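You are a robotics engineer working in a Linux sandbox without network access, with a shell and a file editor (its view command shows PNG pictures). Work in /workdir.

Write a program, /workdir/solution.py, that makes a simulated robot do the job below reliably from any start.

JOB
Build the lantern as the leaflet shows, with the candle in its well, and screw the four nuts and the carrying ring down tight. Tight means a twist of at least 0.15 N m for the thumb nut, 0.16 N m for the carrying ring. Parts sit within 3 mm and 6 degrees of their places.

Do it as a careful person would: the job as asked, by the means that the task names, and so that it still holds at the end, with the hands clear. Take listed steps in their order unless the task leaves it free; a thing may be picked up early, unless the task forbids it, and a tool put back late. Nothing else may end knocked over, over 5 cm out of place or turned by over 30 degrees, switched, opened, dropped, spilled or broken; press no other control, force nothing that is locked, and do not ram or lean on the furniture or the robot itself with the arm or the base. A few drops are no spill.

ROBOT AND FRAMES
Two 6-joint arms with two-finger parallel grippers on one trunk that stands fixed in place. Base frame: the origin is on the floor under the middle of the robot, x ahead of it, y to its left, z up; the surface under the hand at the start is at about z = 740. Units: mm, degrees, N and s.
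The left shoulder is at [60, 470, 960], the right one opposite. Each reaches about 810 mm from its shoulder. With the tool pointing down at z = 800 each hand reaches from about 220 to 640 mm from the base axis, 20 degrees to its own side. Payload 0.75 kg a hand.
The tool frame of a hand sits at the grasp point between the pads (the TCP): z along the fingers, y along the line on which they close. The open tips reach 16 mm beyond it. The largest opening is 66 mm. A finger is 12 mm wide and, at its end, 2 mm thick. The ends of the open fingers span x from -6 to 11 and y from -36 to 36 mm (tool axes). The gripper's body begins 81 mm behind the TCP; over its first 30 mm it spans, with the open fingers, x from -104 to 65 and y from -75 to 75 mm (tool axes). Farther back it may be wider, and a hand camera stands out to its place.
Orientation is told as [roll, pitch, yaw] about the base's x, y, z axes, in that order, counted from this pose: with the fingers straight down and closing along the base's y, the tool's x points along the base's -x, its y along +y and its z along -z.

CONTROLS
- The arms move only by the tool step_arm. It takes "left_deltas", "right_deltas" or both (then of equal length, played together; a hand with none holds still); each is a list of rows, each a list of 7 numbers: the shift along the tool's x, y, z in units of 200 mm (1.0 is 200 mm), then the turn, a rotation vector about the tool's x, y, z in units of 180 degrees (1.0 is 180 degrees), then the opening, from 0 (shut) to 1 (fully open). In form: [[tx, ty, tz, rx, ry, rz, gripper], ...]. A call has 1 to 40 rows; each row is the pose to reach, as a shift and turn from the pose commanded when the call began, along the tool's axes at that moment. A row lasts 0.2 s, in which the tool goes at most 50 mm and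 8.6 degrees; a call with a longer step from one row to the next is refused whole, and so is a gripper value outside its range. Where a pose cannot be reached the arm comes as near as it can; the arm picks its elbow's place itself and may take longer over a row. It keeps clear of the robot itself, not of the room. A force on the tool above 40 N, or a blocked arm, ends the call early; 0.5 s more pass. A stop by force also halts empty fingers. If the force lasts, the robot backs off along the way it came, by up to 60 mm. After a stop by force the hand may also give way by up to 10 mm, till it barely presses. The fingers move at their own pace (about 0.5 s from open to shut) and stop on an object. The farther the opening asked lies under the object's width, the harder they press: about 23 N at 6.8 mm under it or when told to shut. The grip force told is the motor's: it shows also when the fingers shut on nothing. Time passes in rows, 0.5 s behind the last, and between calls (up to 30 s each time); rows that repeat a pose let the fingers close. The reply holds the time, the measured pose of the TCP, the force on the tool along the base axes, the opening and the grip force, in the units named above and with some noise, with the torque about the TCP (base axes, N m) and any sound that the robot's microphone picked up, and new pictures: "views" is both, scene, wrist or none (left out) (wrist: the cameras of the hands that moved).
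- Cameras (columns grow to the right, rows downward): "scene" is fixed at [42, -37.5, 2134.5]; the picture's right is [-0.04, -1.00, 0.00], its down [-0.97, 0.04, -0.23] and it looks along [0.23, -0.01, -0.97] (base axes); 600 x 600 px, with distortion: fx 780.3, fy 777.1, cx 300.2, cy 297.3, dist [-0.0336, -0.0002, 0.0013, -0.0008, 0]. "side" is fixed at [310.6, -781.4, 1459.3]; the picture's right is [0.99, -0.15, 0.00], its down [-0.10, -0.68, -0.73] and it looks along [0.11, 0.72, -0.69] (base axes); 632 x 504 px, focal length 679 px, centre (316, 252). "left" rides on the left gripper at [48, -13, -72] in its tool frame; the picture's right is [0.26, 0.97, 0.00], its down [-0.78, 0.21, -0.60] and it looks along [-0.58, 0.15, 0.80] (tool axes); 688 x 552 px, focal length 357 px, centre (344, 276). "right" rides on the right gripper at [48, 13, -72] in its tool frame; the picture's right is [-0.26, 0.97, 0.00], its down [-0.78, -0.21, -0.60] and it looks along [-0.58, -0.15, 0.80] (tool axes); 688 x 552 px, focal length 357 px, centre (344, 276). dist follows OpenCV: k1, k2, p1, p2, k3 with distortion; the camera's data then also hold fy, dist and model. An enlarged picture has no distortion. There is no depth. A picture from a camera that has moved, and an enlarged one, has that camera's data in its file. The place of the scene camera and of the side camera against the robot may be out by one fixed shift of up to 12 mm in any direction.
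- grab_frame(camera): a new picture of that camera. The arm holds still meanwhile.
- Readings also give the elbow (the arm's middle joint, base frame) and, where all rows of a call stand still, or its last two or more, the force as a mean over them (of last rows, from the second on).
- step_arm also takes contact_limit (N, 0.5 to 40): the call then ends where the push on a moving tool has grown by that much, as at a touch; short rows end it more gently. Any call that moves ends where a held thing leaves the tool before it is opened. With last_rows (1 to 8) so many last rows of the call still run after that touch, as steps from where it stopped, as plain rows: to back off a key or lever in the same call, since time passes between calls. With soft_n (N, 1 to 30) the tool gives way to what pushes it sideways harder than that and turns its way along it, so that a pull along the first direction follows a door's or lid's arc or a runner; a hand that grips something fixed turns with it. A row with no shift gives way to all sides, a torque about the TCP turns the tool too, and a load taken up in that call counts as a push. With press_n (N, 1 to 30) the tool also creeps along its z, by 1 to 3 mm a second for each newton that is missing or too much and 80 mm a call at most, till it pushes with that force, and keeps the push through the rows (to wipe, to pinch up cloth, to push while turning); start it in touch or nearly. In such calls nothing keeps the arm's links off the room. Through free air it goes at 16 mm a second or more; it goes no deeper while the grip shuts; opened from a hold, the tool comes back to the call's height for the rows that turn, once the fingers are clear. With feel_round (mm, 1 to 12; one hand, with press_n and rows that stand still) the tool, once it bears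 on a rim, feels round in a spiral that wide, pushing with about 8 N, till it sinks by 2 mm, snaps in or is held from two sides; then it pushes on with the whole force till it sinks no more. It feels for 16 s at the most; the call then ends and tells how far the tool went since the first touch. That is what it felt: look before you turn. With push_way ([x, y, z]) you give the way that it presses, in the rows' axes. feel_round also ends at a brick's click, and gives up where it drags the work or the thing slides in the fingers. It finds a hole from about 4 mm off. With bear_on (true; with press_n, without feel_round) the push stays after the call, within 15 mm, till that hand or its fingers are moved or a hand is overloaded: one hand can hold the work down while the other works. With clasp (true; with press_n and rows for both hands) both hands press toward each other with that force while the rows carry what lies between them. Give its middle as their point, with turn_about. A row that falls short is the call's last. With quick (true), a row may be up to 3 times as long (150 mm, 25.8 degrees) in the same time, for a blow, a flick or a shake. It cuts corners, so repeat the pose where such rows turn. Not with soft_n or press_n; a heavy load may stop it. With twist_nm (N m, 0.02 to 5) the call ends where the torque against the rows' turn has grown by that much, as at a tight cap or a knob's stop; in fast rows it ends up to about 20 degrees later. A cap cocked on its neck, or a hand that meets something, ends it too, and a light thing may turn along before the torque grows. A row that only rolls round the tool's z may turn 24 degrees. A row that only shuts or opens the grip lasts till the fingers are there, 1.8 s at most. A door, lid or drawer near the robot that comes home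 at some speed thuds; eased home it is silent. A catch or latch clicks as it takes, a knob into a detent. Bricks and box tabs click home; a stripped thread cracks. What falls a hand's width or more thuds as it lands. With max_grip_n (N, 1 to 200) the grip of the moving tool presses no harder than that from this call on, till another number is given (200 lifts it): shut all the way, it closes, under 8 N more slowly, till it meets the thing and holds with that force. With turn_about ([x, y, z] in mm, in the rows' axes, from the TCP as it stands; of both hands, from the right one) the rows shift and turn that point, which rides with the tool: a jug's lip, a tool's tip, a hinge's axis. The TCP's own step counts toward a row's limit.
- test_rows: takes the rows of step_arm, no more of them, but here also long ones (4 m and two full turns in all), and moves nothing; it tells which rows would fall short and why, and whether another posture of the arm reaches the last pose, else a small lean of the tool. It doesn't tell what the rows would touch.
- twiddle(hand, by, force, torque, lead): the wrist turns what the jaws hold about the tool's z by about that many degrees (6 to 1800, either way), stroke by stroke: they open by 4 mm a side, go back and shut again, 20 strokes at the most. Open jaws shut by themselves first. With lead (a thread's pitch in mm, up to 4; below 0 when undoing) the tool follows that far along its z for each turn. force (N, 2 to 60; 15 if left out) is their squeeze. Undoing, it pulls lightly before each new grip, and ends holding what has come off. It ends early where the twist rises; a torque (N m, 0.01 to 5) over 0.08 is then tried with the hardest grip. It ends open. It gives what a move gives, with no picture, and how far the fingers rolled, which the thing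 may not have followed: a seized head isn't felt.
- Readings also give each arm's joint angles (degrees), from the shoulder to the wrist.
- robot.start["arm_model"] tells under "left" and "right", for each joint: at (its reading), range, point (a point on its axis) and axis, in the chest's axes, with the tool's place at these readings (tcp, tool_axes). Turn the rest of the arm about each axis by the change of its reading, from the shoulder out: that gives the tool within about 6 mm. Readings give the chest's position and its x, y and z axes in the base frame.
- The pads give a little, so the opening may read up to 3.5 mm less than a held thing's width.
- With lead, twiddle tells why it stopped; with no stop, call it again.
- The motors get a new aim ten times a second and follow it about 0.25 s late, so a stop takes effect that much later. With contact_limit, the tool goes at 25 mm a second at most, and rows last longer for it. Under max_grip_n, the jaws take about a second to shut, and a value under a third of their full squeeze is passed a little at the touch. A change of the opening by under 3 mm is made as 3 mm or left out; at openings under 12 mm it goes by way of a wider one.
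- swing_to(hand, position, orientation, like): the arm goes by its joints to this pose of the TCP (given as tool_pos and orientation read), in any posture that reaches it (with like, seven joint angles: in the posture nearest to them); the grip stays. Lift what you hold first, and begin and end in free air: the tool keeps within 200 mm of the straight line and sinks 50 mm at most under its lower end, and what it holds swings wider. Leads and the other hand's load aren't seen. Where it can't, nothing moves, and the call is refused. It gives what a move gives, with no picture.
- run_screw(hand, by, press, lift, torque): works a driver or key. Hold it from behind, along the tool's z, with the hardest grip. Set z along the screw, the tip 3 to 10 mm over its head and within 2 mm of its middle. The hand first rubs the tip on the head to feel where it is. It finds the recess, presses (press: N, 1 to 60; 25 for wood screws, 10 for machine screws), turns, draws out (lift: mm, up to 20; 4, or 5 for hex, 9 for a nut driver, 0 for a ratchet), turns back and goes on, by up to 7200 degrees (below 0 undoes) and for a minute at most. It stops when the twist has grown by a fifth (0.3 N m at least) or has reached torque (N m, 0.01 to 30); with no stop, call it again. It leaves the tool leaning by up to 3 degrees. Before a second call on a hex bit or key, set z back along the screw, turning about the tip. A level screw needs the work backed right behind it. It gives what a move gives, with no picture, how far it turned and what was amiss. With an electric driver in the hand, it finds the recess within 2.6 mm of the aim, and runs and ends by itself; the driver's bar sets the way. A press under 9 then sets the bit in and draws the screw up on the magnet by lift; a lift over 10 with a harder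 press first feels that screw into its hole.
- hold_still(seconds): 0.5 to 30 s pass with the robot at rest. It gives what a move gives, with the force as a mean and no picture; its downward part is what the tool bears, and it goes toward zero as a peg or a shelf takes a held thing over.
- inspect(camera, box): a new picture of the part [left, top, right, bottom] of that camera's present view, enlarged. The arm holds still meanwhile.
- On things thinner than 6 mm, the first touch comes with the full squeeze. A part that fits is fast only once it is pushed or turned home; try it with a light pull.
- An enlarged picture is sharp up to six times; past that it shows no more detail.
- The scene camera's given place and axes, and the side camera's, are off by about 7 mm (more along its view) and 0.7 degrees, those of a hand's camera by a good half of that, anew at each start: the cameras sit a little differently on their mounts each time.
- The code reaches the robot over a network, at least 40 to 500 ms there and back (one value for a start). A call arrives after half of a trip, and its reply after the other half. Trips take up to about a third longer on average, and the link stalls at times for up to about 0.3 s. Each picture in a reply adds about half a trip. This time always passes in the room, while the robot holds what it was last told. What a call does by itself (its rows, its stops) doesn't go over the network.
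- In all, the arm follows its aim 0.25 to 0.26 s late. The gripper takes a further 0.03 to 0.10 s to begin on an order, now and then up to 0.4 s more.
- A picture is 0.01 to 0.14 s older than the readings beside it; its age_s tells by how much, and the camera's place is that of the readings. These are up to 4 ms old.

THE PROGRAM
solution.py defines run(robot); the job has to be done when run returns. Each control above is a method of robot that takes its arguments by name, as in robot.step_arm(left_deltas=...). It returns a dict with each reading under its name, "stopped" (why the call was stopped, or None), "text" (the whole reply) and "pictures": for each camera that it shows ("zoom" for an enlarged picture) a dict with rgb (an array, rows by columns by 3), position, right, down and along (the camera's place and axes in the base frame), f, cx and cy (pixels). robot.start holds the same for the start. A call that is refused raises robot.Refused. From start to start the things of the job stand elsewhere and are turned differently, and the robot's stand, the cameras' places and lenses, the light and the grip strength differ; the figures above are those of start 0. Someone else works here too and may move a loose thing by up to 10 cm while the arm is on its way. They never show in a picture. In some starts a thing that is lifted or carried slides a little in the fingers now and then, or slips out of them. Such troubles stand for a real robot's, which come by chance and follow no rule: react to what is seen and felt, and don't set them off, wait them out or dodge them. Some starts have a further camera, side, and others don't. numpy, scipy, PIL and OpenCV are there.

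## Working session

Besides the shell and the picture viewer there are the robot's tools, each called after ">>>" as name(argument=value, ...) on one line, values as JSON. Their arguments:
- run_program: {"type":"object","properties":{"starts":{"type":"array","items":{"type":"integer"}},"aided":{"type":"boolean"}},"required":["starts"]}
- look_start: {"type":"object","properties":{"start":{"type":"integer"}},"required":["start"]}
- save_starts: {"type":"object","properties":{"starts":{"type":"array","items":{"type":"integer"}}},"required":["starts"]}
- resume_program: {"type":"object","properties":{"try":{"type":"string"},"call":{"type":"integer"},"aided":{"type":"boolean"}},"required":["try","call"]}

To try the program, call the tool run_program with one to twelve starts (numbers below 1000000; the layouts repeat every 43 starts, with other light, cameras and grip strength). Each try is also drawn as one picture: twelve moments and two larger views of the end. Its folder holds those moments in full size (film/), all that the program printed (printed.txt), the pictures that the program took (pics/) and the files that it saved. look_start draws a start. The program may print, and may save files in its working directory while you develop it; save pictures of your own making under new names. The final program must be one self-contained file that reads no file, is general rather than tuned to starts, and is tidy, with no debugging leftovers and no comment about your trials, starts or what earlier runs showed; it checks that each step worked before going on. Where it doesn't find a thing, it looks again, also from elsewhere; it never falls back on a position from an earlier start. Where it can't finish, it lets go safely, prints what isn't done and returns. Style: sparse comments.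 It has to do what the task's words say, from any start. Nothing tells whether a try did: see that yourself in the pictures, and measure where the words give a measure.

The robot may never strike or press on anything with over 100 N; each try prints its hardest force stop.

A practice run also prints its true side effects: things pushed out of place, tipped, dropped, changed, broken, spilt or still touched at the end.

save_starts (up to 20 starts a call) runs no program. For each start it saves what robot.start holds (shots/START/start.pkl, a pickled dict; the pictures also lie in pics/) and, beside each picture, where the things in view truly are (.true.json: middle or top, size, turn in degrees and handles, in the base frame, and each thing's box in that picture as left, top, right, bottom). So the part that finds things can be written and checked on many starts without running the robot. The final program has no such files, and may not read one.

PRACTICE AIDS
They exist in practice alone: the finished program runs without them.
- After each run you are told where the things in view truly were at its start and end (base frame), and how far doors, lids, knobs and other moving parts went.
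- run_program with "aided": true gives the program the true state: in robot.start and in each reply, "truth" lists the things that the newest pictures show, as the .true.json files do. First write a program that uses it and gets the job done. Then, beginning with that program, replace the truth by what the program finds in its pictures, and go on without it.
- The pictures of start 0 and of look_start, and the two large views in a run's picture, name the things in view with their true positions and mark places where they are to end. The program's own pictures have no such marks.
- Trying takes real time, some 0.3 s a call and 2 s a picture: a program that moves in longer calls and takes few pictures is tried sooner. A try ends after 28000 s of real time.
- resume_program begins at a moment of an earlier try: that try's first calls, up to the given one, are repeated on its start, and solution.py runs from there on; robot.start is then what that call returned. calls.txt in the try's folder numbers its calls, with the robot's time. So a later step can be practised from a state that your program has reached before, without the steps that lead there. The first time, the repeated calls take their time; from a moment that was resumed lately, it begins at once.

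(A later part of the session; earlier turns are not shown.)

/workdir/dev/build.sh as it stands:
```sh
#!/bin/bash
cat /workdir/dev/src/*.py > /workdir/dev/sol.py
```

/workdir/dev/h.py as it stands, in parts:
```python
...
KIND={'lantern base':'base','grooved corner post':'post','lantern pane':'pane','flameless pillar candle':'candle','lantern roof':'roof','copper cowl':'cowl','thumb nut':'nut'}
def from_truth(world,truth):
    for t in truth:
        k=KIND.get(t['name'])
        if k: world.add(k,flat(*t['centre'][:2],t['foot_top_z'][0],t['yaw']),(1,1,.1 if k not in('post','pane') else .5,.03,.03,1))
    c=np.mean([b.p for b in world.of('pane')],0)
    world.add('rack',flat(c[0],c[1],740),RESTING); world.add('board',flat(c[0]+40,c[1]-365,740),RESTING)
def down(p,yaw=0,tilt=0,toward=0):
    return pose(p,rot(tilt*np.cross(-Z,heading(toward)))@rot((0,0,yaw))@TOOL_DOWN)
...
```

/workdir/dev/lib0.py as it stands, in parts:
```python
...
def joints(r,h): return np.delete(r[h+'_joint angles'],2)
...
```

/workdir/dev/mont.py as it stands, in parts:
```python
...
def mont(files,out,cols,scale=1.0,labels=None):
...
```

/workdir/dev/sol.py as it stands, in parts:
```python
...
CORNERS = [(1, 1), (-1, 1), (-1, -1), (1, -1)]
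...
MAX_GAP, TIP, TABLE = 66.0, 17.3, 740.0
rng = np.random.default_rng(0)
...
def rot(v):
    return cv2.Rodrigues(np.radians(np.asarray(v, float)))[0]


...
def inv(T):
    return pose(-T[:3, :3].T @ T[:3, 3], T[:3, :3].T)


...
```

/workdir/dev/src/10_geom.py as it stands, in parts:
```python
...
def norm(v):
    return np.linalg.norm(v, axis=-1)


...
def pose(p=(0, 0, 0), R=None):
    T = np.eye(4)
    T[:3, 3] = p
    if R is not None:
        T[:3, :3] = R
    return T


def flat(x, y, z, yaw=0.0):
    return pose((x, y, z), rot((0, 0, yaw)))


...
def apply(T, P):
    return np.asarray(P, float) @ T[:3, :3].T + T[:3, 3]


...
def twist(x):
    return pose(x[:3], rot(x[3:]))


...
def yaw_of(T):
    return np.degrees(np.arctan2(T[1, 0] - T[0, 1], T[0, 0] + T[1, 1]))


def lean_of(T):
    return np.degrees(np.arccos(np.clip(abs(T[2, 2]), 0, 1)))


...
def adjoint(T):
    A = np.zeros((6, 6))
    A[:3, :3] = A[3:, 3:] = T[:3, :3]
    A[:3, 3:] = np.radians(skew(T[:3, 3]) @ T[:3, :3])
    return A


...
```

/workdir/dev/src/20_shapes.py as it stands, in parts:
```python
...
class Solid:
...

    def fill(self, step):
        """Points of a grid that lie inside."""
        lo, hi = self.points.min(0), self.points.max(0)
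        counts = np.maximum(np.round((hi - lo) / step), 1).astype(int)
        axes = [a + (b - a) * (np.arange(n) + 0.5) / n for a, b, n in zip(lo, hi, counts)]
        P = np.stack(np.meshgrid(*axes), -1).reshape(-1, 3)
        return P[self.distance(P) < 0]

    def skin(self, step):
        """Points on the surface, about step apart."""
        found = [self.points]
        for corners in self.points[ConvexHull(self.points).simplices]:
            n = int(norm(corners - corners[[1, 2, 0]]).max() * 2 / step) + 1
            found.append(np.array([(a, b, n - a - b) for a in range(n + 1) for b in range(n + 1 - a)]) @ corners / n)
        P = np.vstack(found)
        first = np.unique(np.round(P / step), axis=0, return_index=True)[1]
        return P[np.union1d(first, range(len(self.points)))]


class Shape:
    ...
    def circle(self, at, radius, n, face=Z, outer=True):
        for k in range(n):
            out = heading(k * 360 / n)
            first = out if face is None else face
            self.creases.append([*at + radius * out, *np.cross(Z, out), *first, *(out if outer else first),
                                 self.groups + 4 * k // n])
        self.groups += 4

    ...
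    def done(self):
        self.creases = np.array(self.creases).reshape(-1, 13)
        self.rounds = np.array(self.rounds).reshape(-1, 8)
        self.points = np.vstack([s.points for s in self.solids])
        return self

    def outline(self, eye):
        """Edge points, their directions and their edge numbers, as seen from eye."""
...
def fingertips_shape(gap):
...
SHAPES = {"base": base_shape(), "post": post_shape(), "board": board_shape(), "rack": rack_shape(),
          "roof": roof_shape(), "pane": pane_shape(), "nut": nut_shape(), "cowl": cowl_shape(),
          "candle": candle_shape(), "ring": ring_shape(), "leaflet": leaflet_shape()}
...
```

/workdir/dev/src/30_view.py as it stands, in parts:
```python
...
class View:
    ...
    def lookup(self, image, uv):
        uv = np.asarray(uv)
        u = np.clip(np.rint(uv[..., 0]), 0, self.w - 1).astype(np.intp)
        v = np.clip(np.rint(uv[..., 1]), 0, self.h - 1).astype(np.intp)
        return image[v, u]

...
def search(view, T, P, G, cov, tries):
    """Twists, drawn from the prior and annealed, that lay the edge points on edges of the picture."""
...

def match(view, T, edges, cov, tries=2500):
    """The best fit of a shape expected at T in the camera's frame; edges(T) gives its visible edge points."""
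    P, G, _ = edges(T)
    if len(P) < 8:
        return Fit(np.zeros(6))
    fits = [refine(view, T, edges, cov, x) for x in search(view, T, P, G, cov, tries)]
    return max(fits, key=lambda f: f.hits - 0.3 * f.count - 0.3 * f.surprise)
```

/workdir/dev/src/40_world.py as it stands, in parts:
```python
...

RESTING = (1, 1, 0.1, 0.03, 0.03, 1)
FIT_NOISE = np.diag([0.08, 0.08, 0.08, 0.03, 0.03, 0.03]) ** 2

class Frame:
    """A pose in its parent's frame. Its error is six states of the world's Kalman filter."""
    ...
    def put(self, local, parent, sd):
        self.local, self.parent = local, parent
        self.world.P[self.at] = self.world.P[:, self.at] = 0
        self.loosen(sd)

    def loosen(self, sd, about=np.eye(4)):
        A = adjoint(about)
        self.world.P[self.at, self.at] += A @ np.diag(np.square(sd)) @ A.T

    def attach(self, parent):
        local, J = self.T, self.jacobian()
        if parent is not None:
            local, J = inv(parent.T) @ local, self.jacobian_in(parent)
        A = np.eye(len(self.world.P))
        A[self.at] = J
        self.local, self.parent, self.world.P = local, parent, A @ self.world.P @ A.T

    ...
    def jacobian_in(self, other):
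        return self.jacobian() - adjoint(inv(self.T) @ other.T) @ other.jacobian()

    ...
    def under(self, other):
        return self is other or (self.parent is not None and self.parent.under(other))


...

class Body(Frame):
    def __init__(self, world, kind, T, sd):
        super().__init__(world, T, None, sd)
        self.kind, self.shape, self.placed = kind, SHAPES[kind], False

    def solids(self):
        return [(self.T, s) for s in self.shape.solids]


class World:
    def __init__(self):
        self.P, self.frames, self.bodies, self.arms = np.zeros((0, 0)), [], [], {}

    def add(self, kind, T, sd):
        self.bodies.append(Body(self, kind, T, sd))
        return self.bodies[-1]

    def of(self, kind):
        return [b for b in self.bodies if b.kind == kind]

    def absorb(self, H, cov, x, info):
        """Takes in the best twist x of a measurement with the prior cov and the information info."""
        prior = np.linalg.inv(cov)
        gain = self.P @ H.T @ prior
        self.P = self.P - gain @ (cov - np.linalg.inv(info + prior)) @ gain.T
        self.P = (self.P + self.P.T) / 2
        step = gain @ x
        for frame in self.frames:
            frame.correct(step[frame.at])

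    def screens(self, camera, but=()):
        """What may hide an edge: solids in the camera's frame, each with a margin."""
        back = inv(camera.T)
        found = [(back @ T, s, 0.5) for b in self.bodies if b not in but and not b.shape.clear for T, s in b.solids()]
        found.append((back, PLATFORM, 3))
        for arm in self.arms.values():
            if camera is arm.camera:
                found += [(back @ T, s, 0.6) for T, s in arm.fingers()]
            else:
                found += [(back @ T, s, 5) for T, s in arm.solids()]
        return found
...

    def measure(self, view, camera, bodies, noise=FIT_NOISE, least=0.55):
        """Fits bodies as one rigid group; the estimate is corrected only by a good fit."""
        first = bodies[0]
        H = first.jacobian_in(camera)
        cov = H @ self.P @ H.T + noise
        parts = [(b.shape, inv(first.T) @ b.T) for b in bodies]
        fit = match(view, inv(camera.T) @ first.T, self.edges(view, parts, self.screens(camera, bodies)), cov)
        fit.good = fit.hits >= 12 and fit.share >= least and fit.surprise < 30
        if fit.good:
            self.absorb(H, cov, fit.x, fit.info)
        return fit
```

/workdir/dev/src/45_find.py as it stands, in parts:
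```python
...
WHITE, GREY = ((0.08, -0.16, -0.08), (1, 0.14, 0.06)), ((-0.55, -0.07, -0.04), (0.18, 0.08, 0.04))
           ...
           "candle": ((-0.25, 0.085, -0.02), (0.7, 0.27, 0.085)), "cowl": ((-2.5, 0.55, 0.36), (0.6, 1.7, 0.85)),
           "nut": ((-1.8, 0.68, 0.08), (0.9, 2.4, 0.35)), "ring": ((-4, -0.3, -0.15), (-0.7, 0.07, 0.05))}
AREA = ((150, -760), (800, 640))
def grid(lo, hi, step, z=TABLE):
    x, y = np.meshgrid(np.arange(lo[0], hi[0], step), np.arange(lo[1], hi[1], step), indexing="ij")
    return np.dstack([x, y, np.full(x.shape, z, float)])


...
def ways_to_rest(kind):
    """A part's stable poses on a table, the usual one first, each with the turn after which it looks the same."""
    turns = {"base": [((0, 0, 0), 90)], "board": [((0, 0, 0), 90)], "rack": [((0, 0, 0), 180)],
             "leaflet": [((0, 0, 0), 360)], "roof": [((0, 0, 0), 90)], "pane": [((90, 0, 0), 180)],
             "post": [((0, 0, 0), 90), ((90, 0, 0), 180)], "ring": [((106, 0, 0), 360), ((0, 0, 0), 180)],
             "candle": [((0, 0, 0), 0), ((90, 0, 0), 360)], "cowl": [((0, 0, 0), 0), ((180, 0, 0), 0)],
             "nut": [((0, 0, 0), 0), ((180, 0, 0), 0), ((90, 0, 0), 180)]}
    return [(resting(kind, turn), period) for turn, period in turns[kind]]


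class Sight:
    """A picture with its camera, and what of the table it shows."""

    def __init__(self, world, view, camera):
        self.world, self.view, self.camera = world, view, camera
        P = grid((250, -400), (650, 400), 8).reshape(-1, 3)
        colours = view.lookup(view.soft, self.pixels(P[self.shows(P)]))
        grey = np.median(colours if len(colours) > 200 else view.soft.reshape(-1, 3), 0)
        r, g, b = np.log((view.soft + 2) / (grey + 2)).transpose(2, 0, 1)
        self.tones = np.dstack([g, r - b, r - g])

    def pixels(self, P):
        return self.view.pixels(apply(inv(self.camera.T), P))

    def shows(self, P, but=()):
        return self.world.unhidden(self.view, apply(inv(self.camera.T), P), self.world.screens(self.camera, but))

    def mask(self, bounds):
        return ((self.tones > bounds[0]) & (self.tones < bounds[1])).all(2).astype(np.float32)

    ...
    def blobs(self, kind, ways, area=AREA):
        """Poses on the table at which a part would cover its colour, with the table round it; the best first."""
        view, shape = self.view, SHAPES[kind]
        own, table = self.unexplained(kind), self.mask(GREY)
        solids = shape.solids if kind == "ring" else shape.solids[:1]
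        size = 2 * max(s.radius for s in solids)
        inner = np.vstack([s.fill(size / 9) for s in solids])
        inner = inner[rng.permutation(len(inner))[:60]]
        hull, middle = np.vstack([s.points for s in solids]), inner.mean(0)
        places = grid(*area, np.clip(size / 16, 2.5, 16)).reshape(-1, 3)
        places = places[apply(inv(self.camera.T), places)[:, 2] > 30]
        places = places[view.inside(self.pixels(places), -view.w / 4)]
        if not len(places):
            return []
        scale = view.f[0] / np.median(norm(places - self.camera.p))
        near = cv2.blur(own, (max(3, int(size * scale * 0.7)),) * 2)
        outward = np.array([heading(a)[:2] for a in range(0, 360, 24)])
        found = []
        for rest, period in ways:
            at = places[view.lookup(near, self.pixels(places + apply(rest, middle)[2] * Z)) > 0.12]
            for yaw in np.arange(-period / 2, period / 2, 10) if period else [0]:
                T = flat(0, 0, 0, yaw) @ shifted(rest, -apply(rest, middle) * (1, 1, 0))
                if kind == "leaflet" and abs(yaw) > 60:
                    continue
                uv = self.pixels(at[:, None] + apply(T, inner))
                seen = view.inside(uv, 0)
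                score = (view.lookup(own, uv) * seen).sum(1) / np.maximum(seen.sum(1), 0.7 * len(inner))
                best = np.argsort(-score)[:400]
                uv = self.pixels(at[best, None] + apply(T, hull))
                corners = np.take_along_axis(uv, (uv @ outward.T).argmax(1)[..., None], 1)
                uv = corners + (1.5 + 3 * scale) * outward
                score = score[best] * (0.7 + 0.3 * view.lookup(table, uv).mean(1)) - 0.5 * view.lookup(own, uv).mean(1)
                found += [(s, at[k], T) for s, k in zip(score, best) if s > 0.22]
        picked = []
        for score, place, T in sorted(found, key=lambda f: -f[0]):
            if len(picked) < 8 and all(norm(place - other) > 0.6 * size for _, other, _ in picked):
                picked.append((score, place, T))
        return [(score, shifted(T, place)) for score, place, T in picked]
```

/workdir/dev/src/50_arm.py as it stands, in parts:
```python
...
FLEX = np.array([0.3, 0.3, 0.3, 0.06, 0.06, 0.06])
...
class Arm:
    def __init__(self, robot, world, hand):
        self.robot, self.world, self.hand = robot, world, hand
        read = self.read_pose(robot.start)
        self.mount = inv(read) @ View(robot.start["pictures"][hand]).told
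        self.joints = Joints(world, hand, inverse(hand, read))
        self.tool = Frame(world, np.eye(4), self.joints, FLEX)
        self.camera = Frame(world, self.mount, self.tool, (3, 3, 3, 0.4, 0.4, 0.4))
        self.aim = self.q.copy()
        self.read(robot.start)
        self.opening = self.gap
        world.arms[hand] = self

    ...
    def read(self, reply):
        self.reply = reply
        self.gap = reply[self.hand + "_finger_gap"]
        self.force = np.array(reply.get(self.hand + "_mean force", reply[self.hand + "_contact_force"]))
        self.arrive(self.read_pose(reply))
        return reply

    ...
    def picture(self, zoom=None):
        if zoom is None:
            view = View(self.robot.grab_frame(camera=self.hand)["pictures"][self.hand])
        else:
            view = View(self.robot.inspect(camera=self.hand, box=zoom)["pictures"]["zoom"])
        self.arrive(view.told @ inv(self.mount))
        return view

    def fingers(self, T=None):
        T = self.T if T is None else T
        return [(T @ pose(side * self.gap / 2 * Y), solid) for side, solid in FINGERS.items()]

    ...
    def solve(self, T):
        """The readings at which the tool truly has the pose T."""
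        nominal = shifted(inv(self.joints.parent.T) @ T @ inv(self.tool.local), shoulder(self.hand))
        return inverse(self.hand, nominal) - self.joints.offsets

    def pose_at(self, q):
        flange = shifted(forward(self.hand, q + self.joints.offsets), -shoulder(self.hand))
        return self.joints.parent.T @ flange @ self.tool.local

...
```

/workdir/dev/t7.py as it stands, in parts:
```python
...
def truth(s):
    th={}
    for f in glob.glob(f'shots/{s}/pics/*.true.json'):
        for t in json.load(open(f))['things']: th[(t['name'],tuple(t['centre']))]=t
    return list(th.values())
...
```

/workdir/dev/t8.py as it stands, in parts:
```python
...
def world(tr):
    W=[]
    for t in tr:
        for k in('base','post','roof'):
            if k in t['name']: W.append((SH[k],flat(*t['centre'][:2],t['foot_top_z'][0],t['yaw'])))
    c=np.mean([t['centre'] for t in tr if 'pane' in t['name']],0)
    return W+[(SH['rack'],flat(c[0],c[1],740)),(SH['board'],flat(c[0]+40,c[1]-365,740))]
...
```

View /workdir/view/a.png

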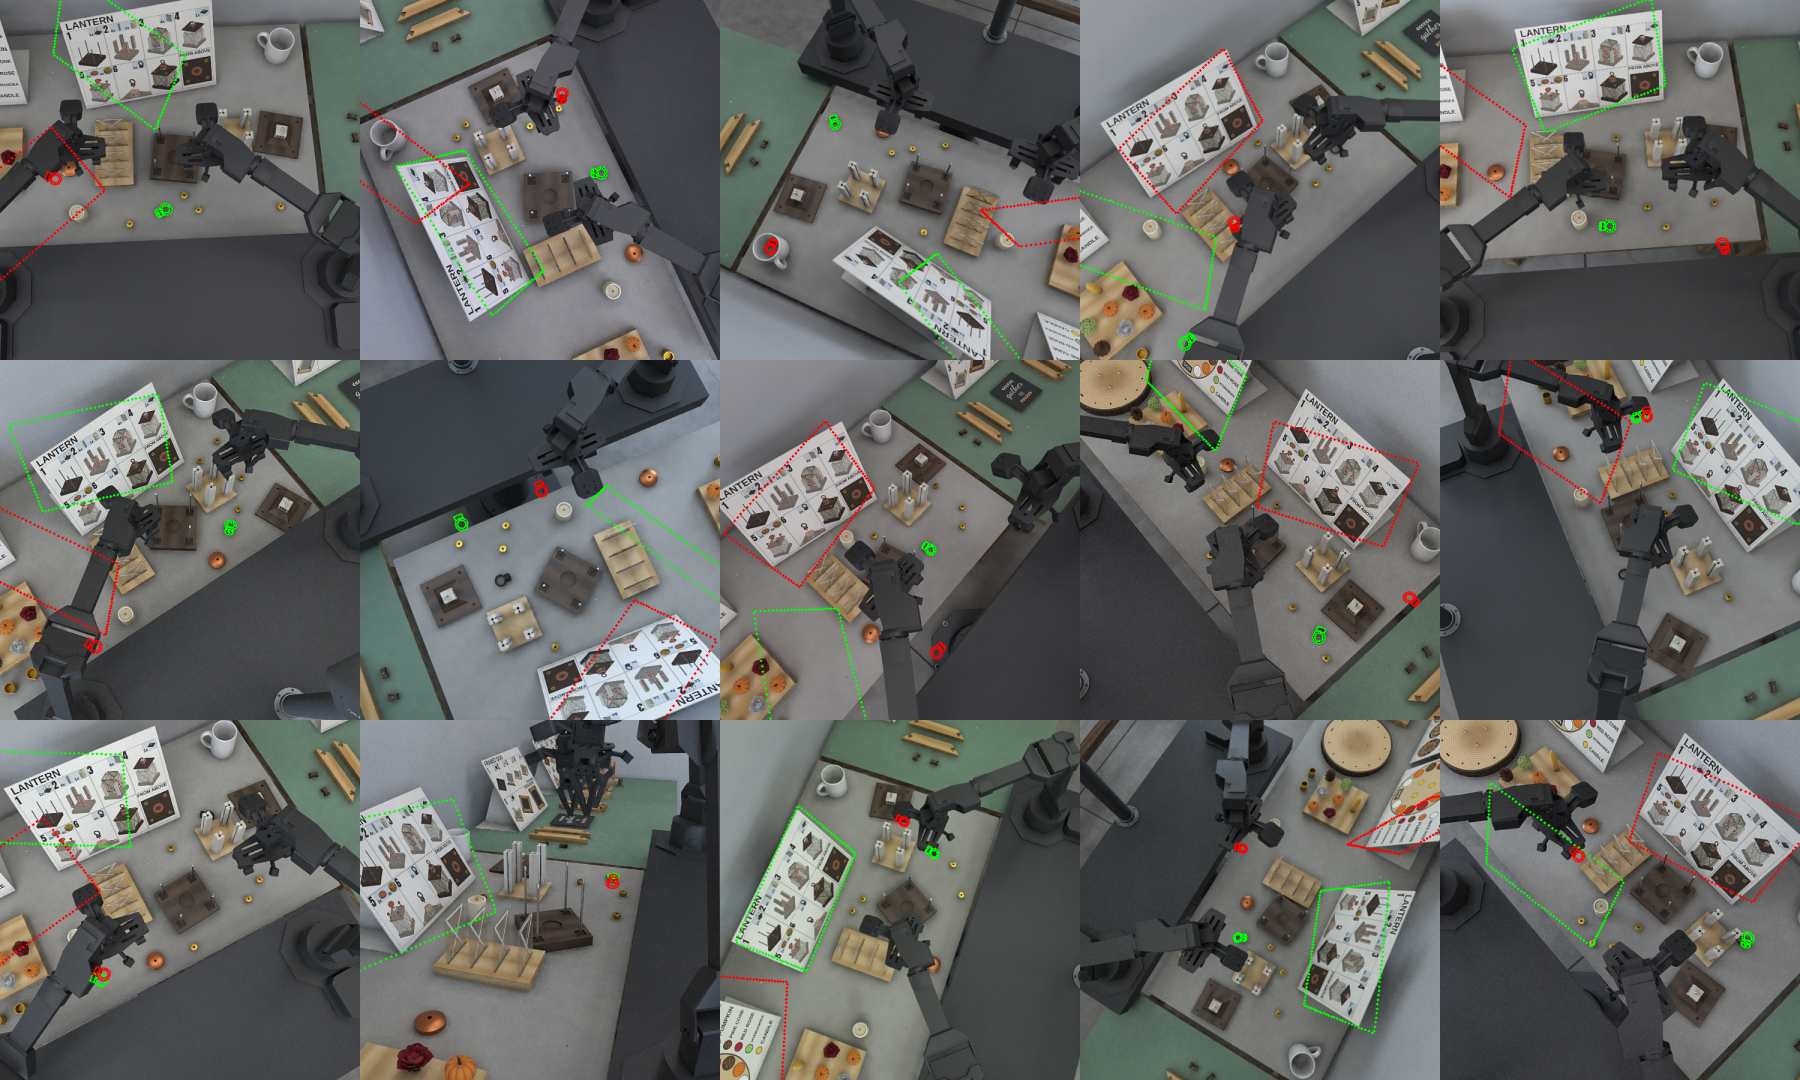

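```bash
cd /workdir; python3 - <<'E'
p='dev/src/20_shapes.py'; s=open(p).read()
a=s.index("    def fill(self, step):"); b=s.index("    def skin(self, step):")
s=s[:a]+s[b:]
open(p,'w').write(s)

p='dev/src/40_world.py'; s=open(p).read()
a=s.index("class Body(Frame):"); b=s.index("    def absorb(self")
s=s[:a]+'''class Body(Frame):
    def __init__(self, world, kind):
        super().__init__(world, np.eye(4), None, np.ones(6))
        self.kind, self.shape = kind, SHAPES[kind]
        self.found, self.seat = False, None

    @property
    def middle(self):
        return apply(self.T, self.shape.middle)

    def solids(self):
        return [(self.T, s) for s in self.shape.solids]

    def load(self):
        """This body and all that stands on it."""
        return [self] + [b for b in self.world.bodies if b is not self and b.under(self)]

    def nudge(self, shift, turn, lift=0.0, lean=0.0):
        """Allows for a move along the table, and perhaps a little off it."""
        self.loosen((shift, shift, lift, lean, lean, turn), inv(self.T) @ pose(self.middle))

    def rest(self, T, shift=2.0, turn=2.0):
        self.put(T, None, np.zeros(6))
        self.nudge(shift, turn, *((0.1, 0.03) if lean_of(T) < 1 else (0.7, 3)))
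        self.found, self.seat = True, None

    def forget(self):
        for body in self.load():
            body.attach(None)
            body.found, body.seat = False, None


class World:
    def __init__(self):
        self.P, self.frames, self.arms = np.zeros((0, 0)), [], {}
        self.parts = {kind: [Body(self, kind) for _ in range(4 if kind in ("post", "pane", "nut") else 1)]
                      for kind in SHAPES}

    @property
    def bodies(self):
        return [b for group in self.parts.values() for b in group if b.found]

    def one(self, kind):
        return self.parts[kind][0]

'''+s[b:]
a=s.index("    def measure(self, view")
s=s[:a]+'''    def fit(self, view, camera, bodies, noise=FIT_NOISE, near=None):
        """Fits bodies as one rigid group, looking no farther than near (mm and degrees) if that is given."""
        first = bodies[0]
        H = first.jacobian_in(camera)
        cov = spread = H @ self.P @ H.T + noise
        if near is not None:
            A = adjoint(pose(first.shape.middle))
            spread = np.linalg.inv(np.linalg.inv(cov) + np.linalg.inv(A @ np.diag(np.repeat(near, 3) ** 2) @ A.T))
        edges = self.edges(view, [(b.shape, inv(first.T) @ b.T) for b in bodies], self.screens(camera, bodies))
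        fit = match(view, inv(camera.T) @ first.T, edges, cov, spread)
        fit.H, fit.cov = H, cov
        return fit

    def measure(self, view, camera, bodies, least=0.55, **options):
        """As fit, and a good fit corrects the estimate."""
        fit = self.fit(view, camera, bodies, **options)
        fit.good = fit.hits >= 12 and fit.share >= least and fit.surprise < 30
        if fit.good:
            self.absorb(fit.H, fit.cov, fit.x, fit.info)
        return fit
'''
s=s.replace("RESTING = (1, 1, 0.1, 0.03, 0.03, 1)\n","")
open(p,'w').write(s)

p='dev/src/30_view.py'; s=open(p).read()
s=s.replace("def match(view, T, edges, cov, tries=2500):","def match(view, T, edges, cov, spread, tries=2500):").replace("search(view, T, P, G, cov, tries)]","search(view, T, P, G, spread, tries)]")
open(p,'w').write(s)
p='dev/src/20_shapes.py'; s=open(p).read()
s=s.replace('''        self.points = np.vstack([s.points for s in self.solids])
''','''        self.points = np.vstack([s.points for s in self.solids])
        self.middle = (self.points.min(0) + self.points.max(0)) / 2
''')
open(p,'w').write(s)

p='dev/src/50_arm.py'; s=open(p).read()
s=s.replace('''        self.tool = Frame(world, np.eye(4), self.joints, FLEX)
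        self.camera = Frame(world, self.mount, self.tool, (3, 3, 3, 0.4, 0.4, 0.4))
''','''        self.wrist = Frame(world, np.eye(4), self.joints, (1.2, 1.2, 0.7, 0.3, 0.3, 0.3))
        self.tool = Frame(world, np.eye(4), self.wrist, FLEX)
        self.camera = Frame(world, self.mount, self.tool, (2.8, 2.8, 4.9, 0.25, 0.25, 0.25))
''')
s=s.replace("inv(self.joints.parent.T) @ T @ inv(self.tool.local)","inv(self.joints.parent.T) @ T @ inv(self.wrist.local @ self.tool.local)").replace("flange @ self.tool.local","flange @ self.wrist.local @ self.tool.local")
s=s.replace('''    def fingers(self, T=None):''','''    def sight_fingers(self, view):
        """Fixes the camera's place on the hand by the fingertips in its picture."""
        H = self.tool.jacobian_in(self.camera)
        cov = H @ self.world.P @ H.T + FIT_NOISE
        edges = self.world.edges(view, [(fingertips_shape(self.gap), np.eye(4))], [])
        fit = match(view, inv(self.camera.local), edges, cov, cov)
        if fit.share > 0.7:
            self.world.absorb(H, cov, fit.x, fit.info)
        return fit.share > 0.7

    def fingers(self, T=None):''')
open(p,'w').write(s)

p='dev/src/45_find.py'; s=open(p).read()
s=s.replace('"ring": ((-4, -0.3, -0.15), (-0.7, 0.07, 0.05))','"ring": ((-4, -0.3, -0.15), (-0.58, 0.07, 0.05))')
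s=s.replace('''        inner = np.vstack([s.fill(size / 9) for s in solids])
        inner = inner[rng.permutation(len(inner))[:60]]
        hull, middle = np.vstack([s.points for s in solids]), inner.mean(0)
''','''        inner = np.vstack([s.middle + 0.8 * (s.skin(size / 7) - s.middle) for s in solids])
        inner = inner[rng.permutation(len(inner))[:70]]
        hull, middle = np.vstack([s.points for s in solids]), shape.middle
''')
s=s.replace('''                if kind == "leaflet" and abs(yaw) > 60:
                    continue
''','').replace("(0.7 + 0.3 * view.lookup(table","(0.45 + 0.55 * view.lookup(table").replace('''"leaflet": [((0, 0, 0), 360)], ''','').replace("if s > 0.22","if s > 0.2")
s=s.replace('''        colours = view.lookup(view.soft, self.pixels(P[self.shows(P)]))
        grey = np.median(colours if len(colours) > 200 else view.soft.reshape(-1, 3), 0)
''','''        colours = view.lookup(view.soft, self.pixels(P[self.shows(P)]))
        colours = colours if len(colours) > 200 else view.soft[::4, ::4].reshape(-1, 3)
        plain = (colours[:, 1] > 75) & (np.ptp(colours, axis=1) < 0.18 * colours[:, 1])
        grey = np.median(colours[plain] if plain.any() else colours, 0)
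''')
s=s.replace("def __init__(self, world, view, camera):\n        self.world, self.view, self.camera = world, view, camera","def __init__(self, world, view, camera, enlarge=None):\n        self.world, self.view, self.camera, self.enlarge = world, view, camera, enlarge")
s+='''
    def close_up(self, bodies):
        """An enlarged picture of the bodies, if the camera is far from them."""
        if self.enlarge is None:
            return self.view
        uv = self.pixels(np.vstack([apply(b.T, b.shape.points) for b in bodies]))
        half = int(np.clip(np.ptp(uv, axis=0).max() / 2 + 14, 55, 220))
        u, v = np.clip((uv.min(0) + uv.max(0)) / 2, half, (self.view.w - half, self.view.h - half)).astype(int).tolist()
        return self.enlarge([u - half, v - half, u + half, v + half])

    def discover(self, body, ways, area=AREA):
        """Looks for a body that is not yet found, by its colour first and then by its edges."""
        trials = []
        for score, T in self.blobs(body.kind, ways, area):
            body.rest(T, 40, 30)
            fit = self.world.fit(self.view, self.camera, [body], near=(6, 6))
            trials.append((score + fit.hits / (fit.count + 10), T @ twist(fit.x) if fit.share > 0.6 else T))
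        for score, T in sorted(trials, key=lambda t: -t[0])[:3]:
            body.rest(level(T, ways), 40, 30)
            if score > 0.7 and self.world.measure(self.close_up([body]), self.camera, [body], 0.64, near=(5, 8)).good:
                return True
        body.forget()
        return False

    def find_leaflet(self):
        """It stands behind the parts and faces the robot."""
        leaflet, white = self.world.one("leaflet"), self.mask(WHITE)
        places = np.array([b.p for b in self.world.bodies])
        inner = leaflet.shape.middle + 0.95 * (leaflet.shape.solids[0].skin(25) - leaflet.shape.middle)
        trials = []
        for x in (20, 90, 160):
            for y in (-100, 0, 100, 200):
                leaflet.rest(flat(places[:, 0].max() + x, self.world.one("base").p[1] + y, TABLE), 200, 15)
                fit = self.world.fit(self.view, self.camera, [leaflet], near=(40, 9))
                T = leaflet.T @ twist(fit.x)
                trials.append((fit.hits / (fit.count + 15) + 0.5 * self.view.lookup(white, self.pixels(apply(T, inner))).mean(), T))
        score, T = max(trials, key=lambda t: t[0])
        leaflet.rest(flat(*T[:2, 3], TABLE, yaw_of(T)), 4, 1)
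        if score < 0.6:
            leaflet.forget()
        return score
'''
s=s.replace('''class Sight:''','''def level(T, ways):
    """The stable pose that is nearest to T."""
    rest = max((r for r, _ in ways), key=lambda r: r[2, :3] @ T[2, :3])
    return pose((*T[:2, 3], TABLE + rest[2, 3]), rot((0, 0, yaw_of(T @ inv(rest)))) @ rest[:3, :3])


class Sight:''')
open(p,'w').write(s)

p='dev/h.py'; s=open(p).read()
a=s.index("def from_truth"); b=s.index("def down(")
s=s[:a]+'''def true_poses(truth):
    out=[]
    for t in truth:
        k=KIND.get(t['name'])
        if k: out.append((k,flat(*t['centre'][:2],t['foot_top_z'][0],t['yaw']),t))
    return out
def saved(s):
    st=pickle.load(open(f'/workdir/shots/{s}/start.pkl','rb')); truth={}
    for c in st['pictures']:
        for t in json.load(open(f'/workdir/shots/{s}/pics/000_{c}.true.json'))['things']: truth[t['name'],tuple(t['centre'])]=t
    tp=true_poses(truth.values()); c=np.mean([T[:3,3] for k,T,_ in tp if k=='pane'],0)
    return st,tp+[('rack',flat(c[0],c[1],740),0),('board',flat(c[0]+40,c[1]-365,740),0)]
def draw(im,view,cam,b,col=(0,255,0)):
    P=b.shape.outline(apply(inv(b.T),cam.p))[0]; P=apply(inv(cam.T)@b.T,P)
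    for u in view.pixels(P[P[:,2]>10]):
        if abs(u).max()<3000: cv2.circle(im,(int(u[0]*8),int(u[1]*8)),5,col,-1,cv2.LINE_AA,3)
'''+s[b:]
open(p,'w').write(s)
E
bash dev/build.sh; cat > dev/t25.py <<'E'
import sys; sys.path.insert(0,'/workdir/dev')
from h import *
from mont import mont
ims=[]
for s in range(int(sys.argv[1]),int(sys.argv[2])):
    st,tp=saved(s)
    w=World(); A={h:Arm(type('R',(),dict(start=st)),w,h) for h in('left','right')}
    v=View(st['pictures']['scene']); cam=Frame(w,v.told,None,(7,7,12,.7,.7,.7)); S=Sight(w,v,cam); line=f'{s}:'; t0=time.time(); im=v.rgb[...,::-1].copy()
    for kind in('rack','base','roof','board','candle','cowl','nut','ring'):
        for b in w.parts[kind]:
            if S.discover(b,ways_to_rest(kind)[:1]):
                if kind!='ring' and not any(k==kind and norm(T[:3,3]-b.p)<35 for k,T,_ in tp): line+=f' WRONG-{kind}'
            else:
                line+=f' no-{kind}'+('(hid)' if not all(S.shows(T[None,:3,3]+12*Z,w.bodies)[0] for k,T,_ in tp if k==kind) else ''); break
    if not w.one('base').found: w.one('base').rest([T for k,T,_ in tp if k=='base'][0])
    print(line,round(S.find_leaflet(),2),f'{time.time()-t0:.0f}s'); 
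    for b in w.bodies: draw(im,v,cam,b)
    ims.append(im)
mont(ims[:15],'view/a.png',5,.6)
E
OMP_NUM_THREADS=1 python3 dev/t25.py 0 15
```

```text
0: no-board(hid) no-cowl(hid) 1.19 6s
1: 1.13 7s
2: WRONG-board no-cowl(hid) 1.2 5s
3: no-rack no-base(hid) no-roof(hid) WRONG-board no-nut(hid) no-ring 1.17 6s
4: WRONG-rack no-base(hid) WRONG-roof no-board 1.2 7s
5: WRONG-rack no-roof WRONG-nut 1.21 6s
6: WRONG-board no-ring 1.15 6s
7: no-base(hid) no-candle(hid) no-ring 1.17 7s
8: no-base(hid) no-candle(hid) WRONG-nut 1.25 8s
9: no-base(hid) no-roof no-board no-nut(hid) no-ring 1.23 7s
10: no-roof(hid) no-board no-candle(hid) no-ring 1.25 7s
11: no-roof no-nut 1.21 6s
12: no-base(hid) no-roof(hid) WRONG-board WRONG-cowl 1.24 7s
13: no-candle(hid) WRONG-nut 1.19 8s
14: no-roof no-board WRONG-nut 1.24 7s
```

View /workdir/view/a.png

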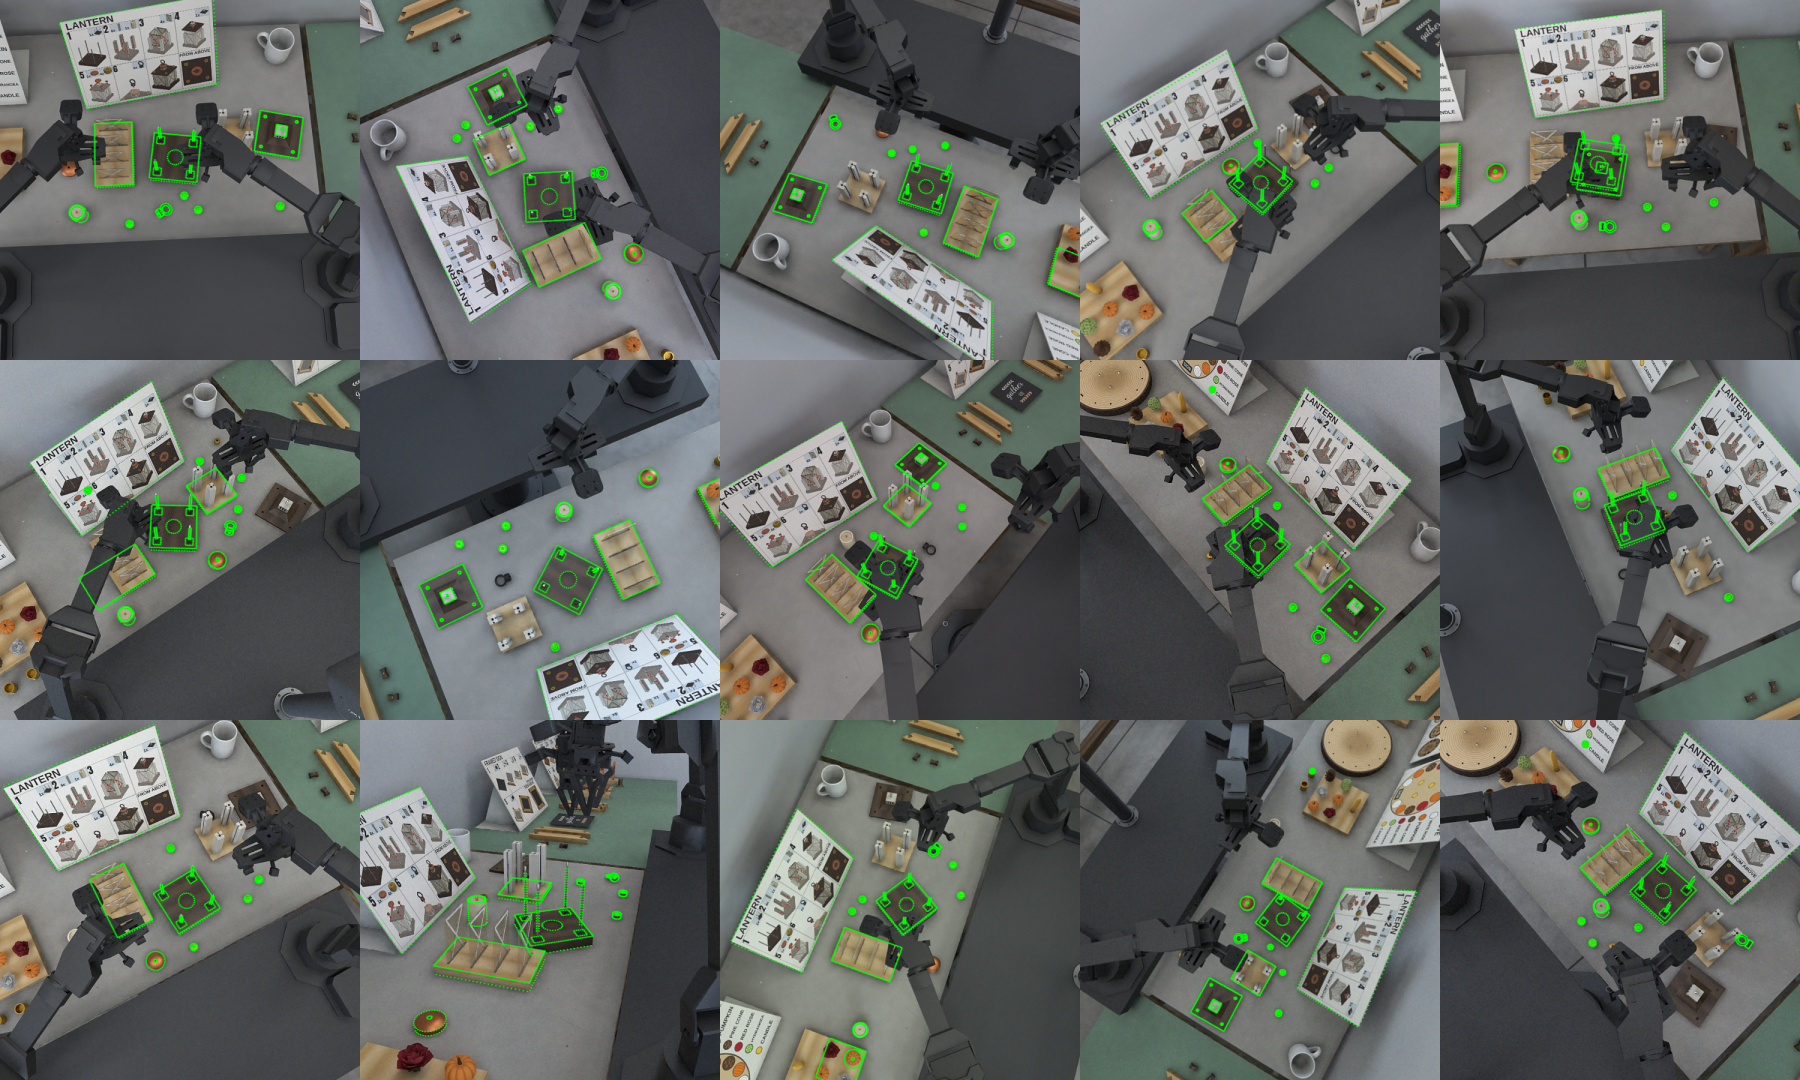

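```bash
cd /workdir; python3 - <<'E'
p='dev/src/40_world.py'; s=open(p).read()
s=s.replace('''        return [self] + [b for b in self.world.bodies if b is not self and b.under(self)]
''','''        return [self] + [b for group in self.world.parts.values() for b in group if b is not self and b.under(self)]
''')
s=s.replace('''        self.found, self.seat = True, None

    def forget(self):
        for body in self.load():
            body.attach(None)
            body.found, body.seat = False, None
''','''        self.seat = None
        for body in self.load():
            body.found = True

    def forget(self):
        self.put(self.T, None, np.ones(6))
        self.seat = None
        for body in self.load():
            body.found = False
''')
s=s.replace('''                      for kind in SHAPES}
''','''                      for kind in SHAPES}
        for post, (a, b) in zip(self.parts["post"], CORNERS):
            post.put(flat(35 * a, 35 * b, 10), self.one("board"), (0.5, 0.5, 0.2, 0.1, 0.1, 1))
        for pane, x in zip(self.parts["pane"], (-75, -25, 25, 75)):
            pane.put(flat(x, 0, 6, 90), self.one("rack"), (1, 0.4, 0.2, 1, 0.1, 0.3))
''')
open(p,'w').write(s)
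p='dev/src/45_find.py'; s=open(p).read()
a=s.index("        trials = []\n        for score, T in self.blobs"); b=s.index("    def find_leaflet")
s=s[:a]+'''        trials, group = [], body.load()
        for score, T in self.blobs(body.kind, ways, area):
            body.rest(T, 40, 30)
            if self.shows(apply(T, body.shape.points), group + self.world.parts["pane"]).mean() > 0.3:
                fit = self.world.fit(self.view, self.camera, group, near=(6, 6))
                trials.append((score + fit.hits / (fit.count + 10), T @ twist(fit.x) if fit.share > 0.5 else T))
        for score, T in sorted(trials, key=lambda t: -t[0])[:3]:
            body.rest(level(T, ways), 40, 30)
            if score > 0.7 and self.world.measure(self.close_up(group), self.camera, group, 0.6, near=(5, 8)).good:
                return True
        body.forget()
        return False

    def table_front(self):
        """How near to the robot the table is seen to come."""
        nearest = min(apply(b.T, b.shape.points)[:, 0].min() for b in self.world.bodies)
        P = grid((150, -380), (nearest + 8, 380), 3)[::-1]
        seen = self.shows(P.reshape(-1, 3)).reshape(P.shape[:2])
        tone = self.view.lookup(self.tones[..., 0], self.pixels(P))
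        for k in range(2, len(P) - 2):
            both = seen[k - 2:k + 3].all(0)
            if both.sum() < 30 or np.median(np.ptp(tone[k - 2:k + 3, both], axis=0)) > 0.06:
                return min(P[k, 0, 0], nearest)
        return min(170, nearest)

'''+s[b:]
open(p,'w').write(s)
E
bash dev/build.sh; sed -i "s/    print(line,round(S.find_leaflet(),2)/    e=[T[0,3] for k,T,_ in tp if k=='rack'][0]-270; print(line,'edge',round(S.table_front()-e)/" dev/t25.py; OMP_NUM_THREADS=1 python3 dev/t25.py 0 23 > /tmp/a.txt & OMP_NUM_THREADS=1 python3 dev/t25.py 23 46 > /tmp/b.txt; wait; cat /tmp/a.txt /tmp/b.txt | sed 's/ no-[a-z]*(hid)//g' | tr '\n' '|'
```

```text
0: edge 16 5s|1: WRONG-rack no-base no-roof no-board WRONG-candle WRONG-cowl WRONG-nut WRONG-nut WRONG-nut WRONG-nut edge -11 6s|2: edge 10 5s|3: no-rack no-board no-ring edge 1 6s|4: no-board edge -16 5s|5: no-roof WRONG-nut edge 60 6s|6: no-board no-ring edge 5 6s|7: no-board no-cowl no-ring edge 3 8s|8: edge -1 7s|9: WRONG-roof no-ring edge 13 6s|10: no-board no-ring edge 19 6s|11: no-roof no-board no-nut edge 4 5s|12: no-rack no-board no-ring edge 13 7s|13: WRONG-nut edge 34 7s|14: no-roof no-board WRONG-nut edge 8 6s|15: no-ring edge 5 6s|16: WRONG-rack WRONG-roof no-board WRONG-cowl WRONG-nut WRONG-nut WRONG-nut no-ring edge -23 6s|17: WRONG-nut no-ring edge 2 7s|18: no-board edge 60 6s|19: edge 28 6s|20: WRONG-rack edge 13 6s|21: no-board edge 2 7s|22: WRONG-nut no-ring edge 22 6s|23: no-base no-ring edge 22 5s|24: WRONG-rack edge 1 6s|25: WRONG-nut edge 7 5s|26: no-board WRONG-nut WRONG-nut edge -5 6s|27: WRONG-cowl no-ring edge 16 6s|28: WRONG-rack no-board no-ring edge -3 8s|29: no-board WRONG-cowl WRONG-nut edge 2 7s|30: WRONG-rack no-board WRONG-cowl WRONG-nut WRONG-nut edge -11 8s|31: WRONG-rack WRONG-base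 WRONG-roof WRONG-candle WRONG-cowl WRONG-nut edge -28 8s|32: no-rack WRONG-nut WRONG-nut edge 4 6s|33: no-board edge 37 7s|34: edge 7 7s|35: no-rack no-roof WRONG-nut no-ring edge 5 7s|36: no-base no-ring edge 19 5s|37: WRONG-nut no-ring edge 19 7s|38: no-base no-board WRONG-nut no-ring edge 10 6s|39: no-roof no-nut edge 81 5s|40: WRONG-rack edge 28 7s|41: edge 18 8s|42: no-board WRONG-nut edge 1 6s|43: no-rack edge 25 7s|44: WRONG-roof edge 19 7s|45: edge 13 6s|
```

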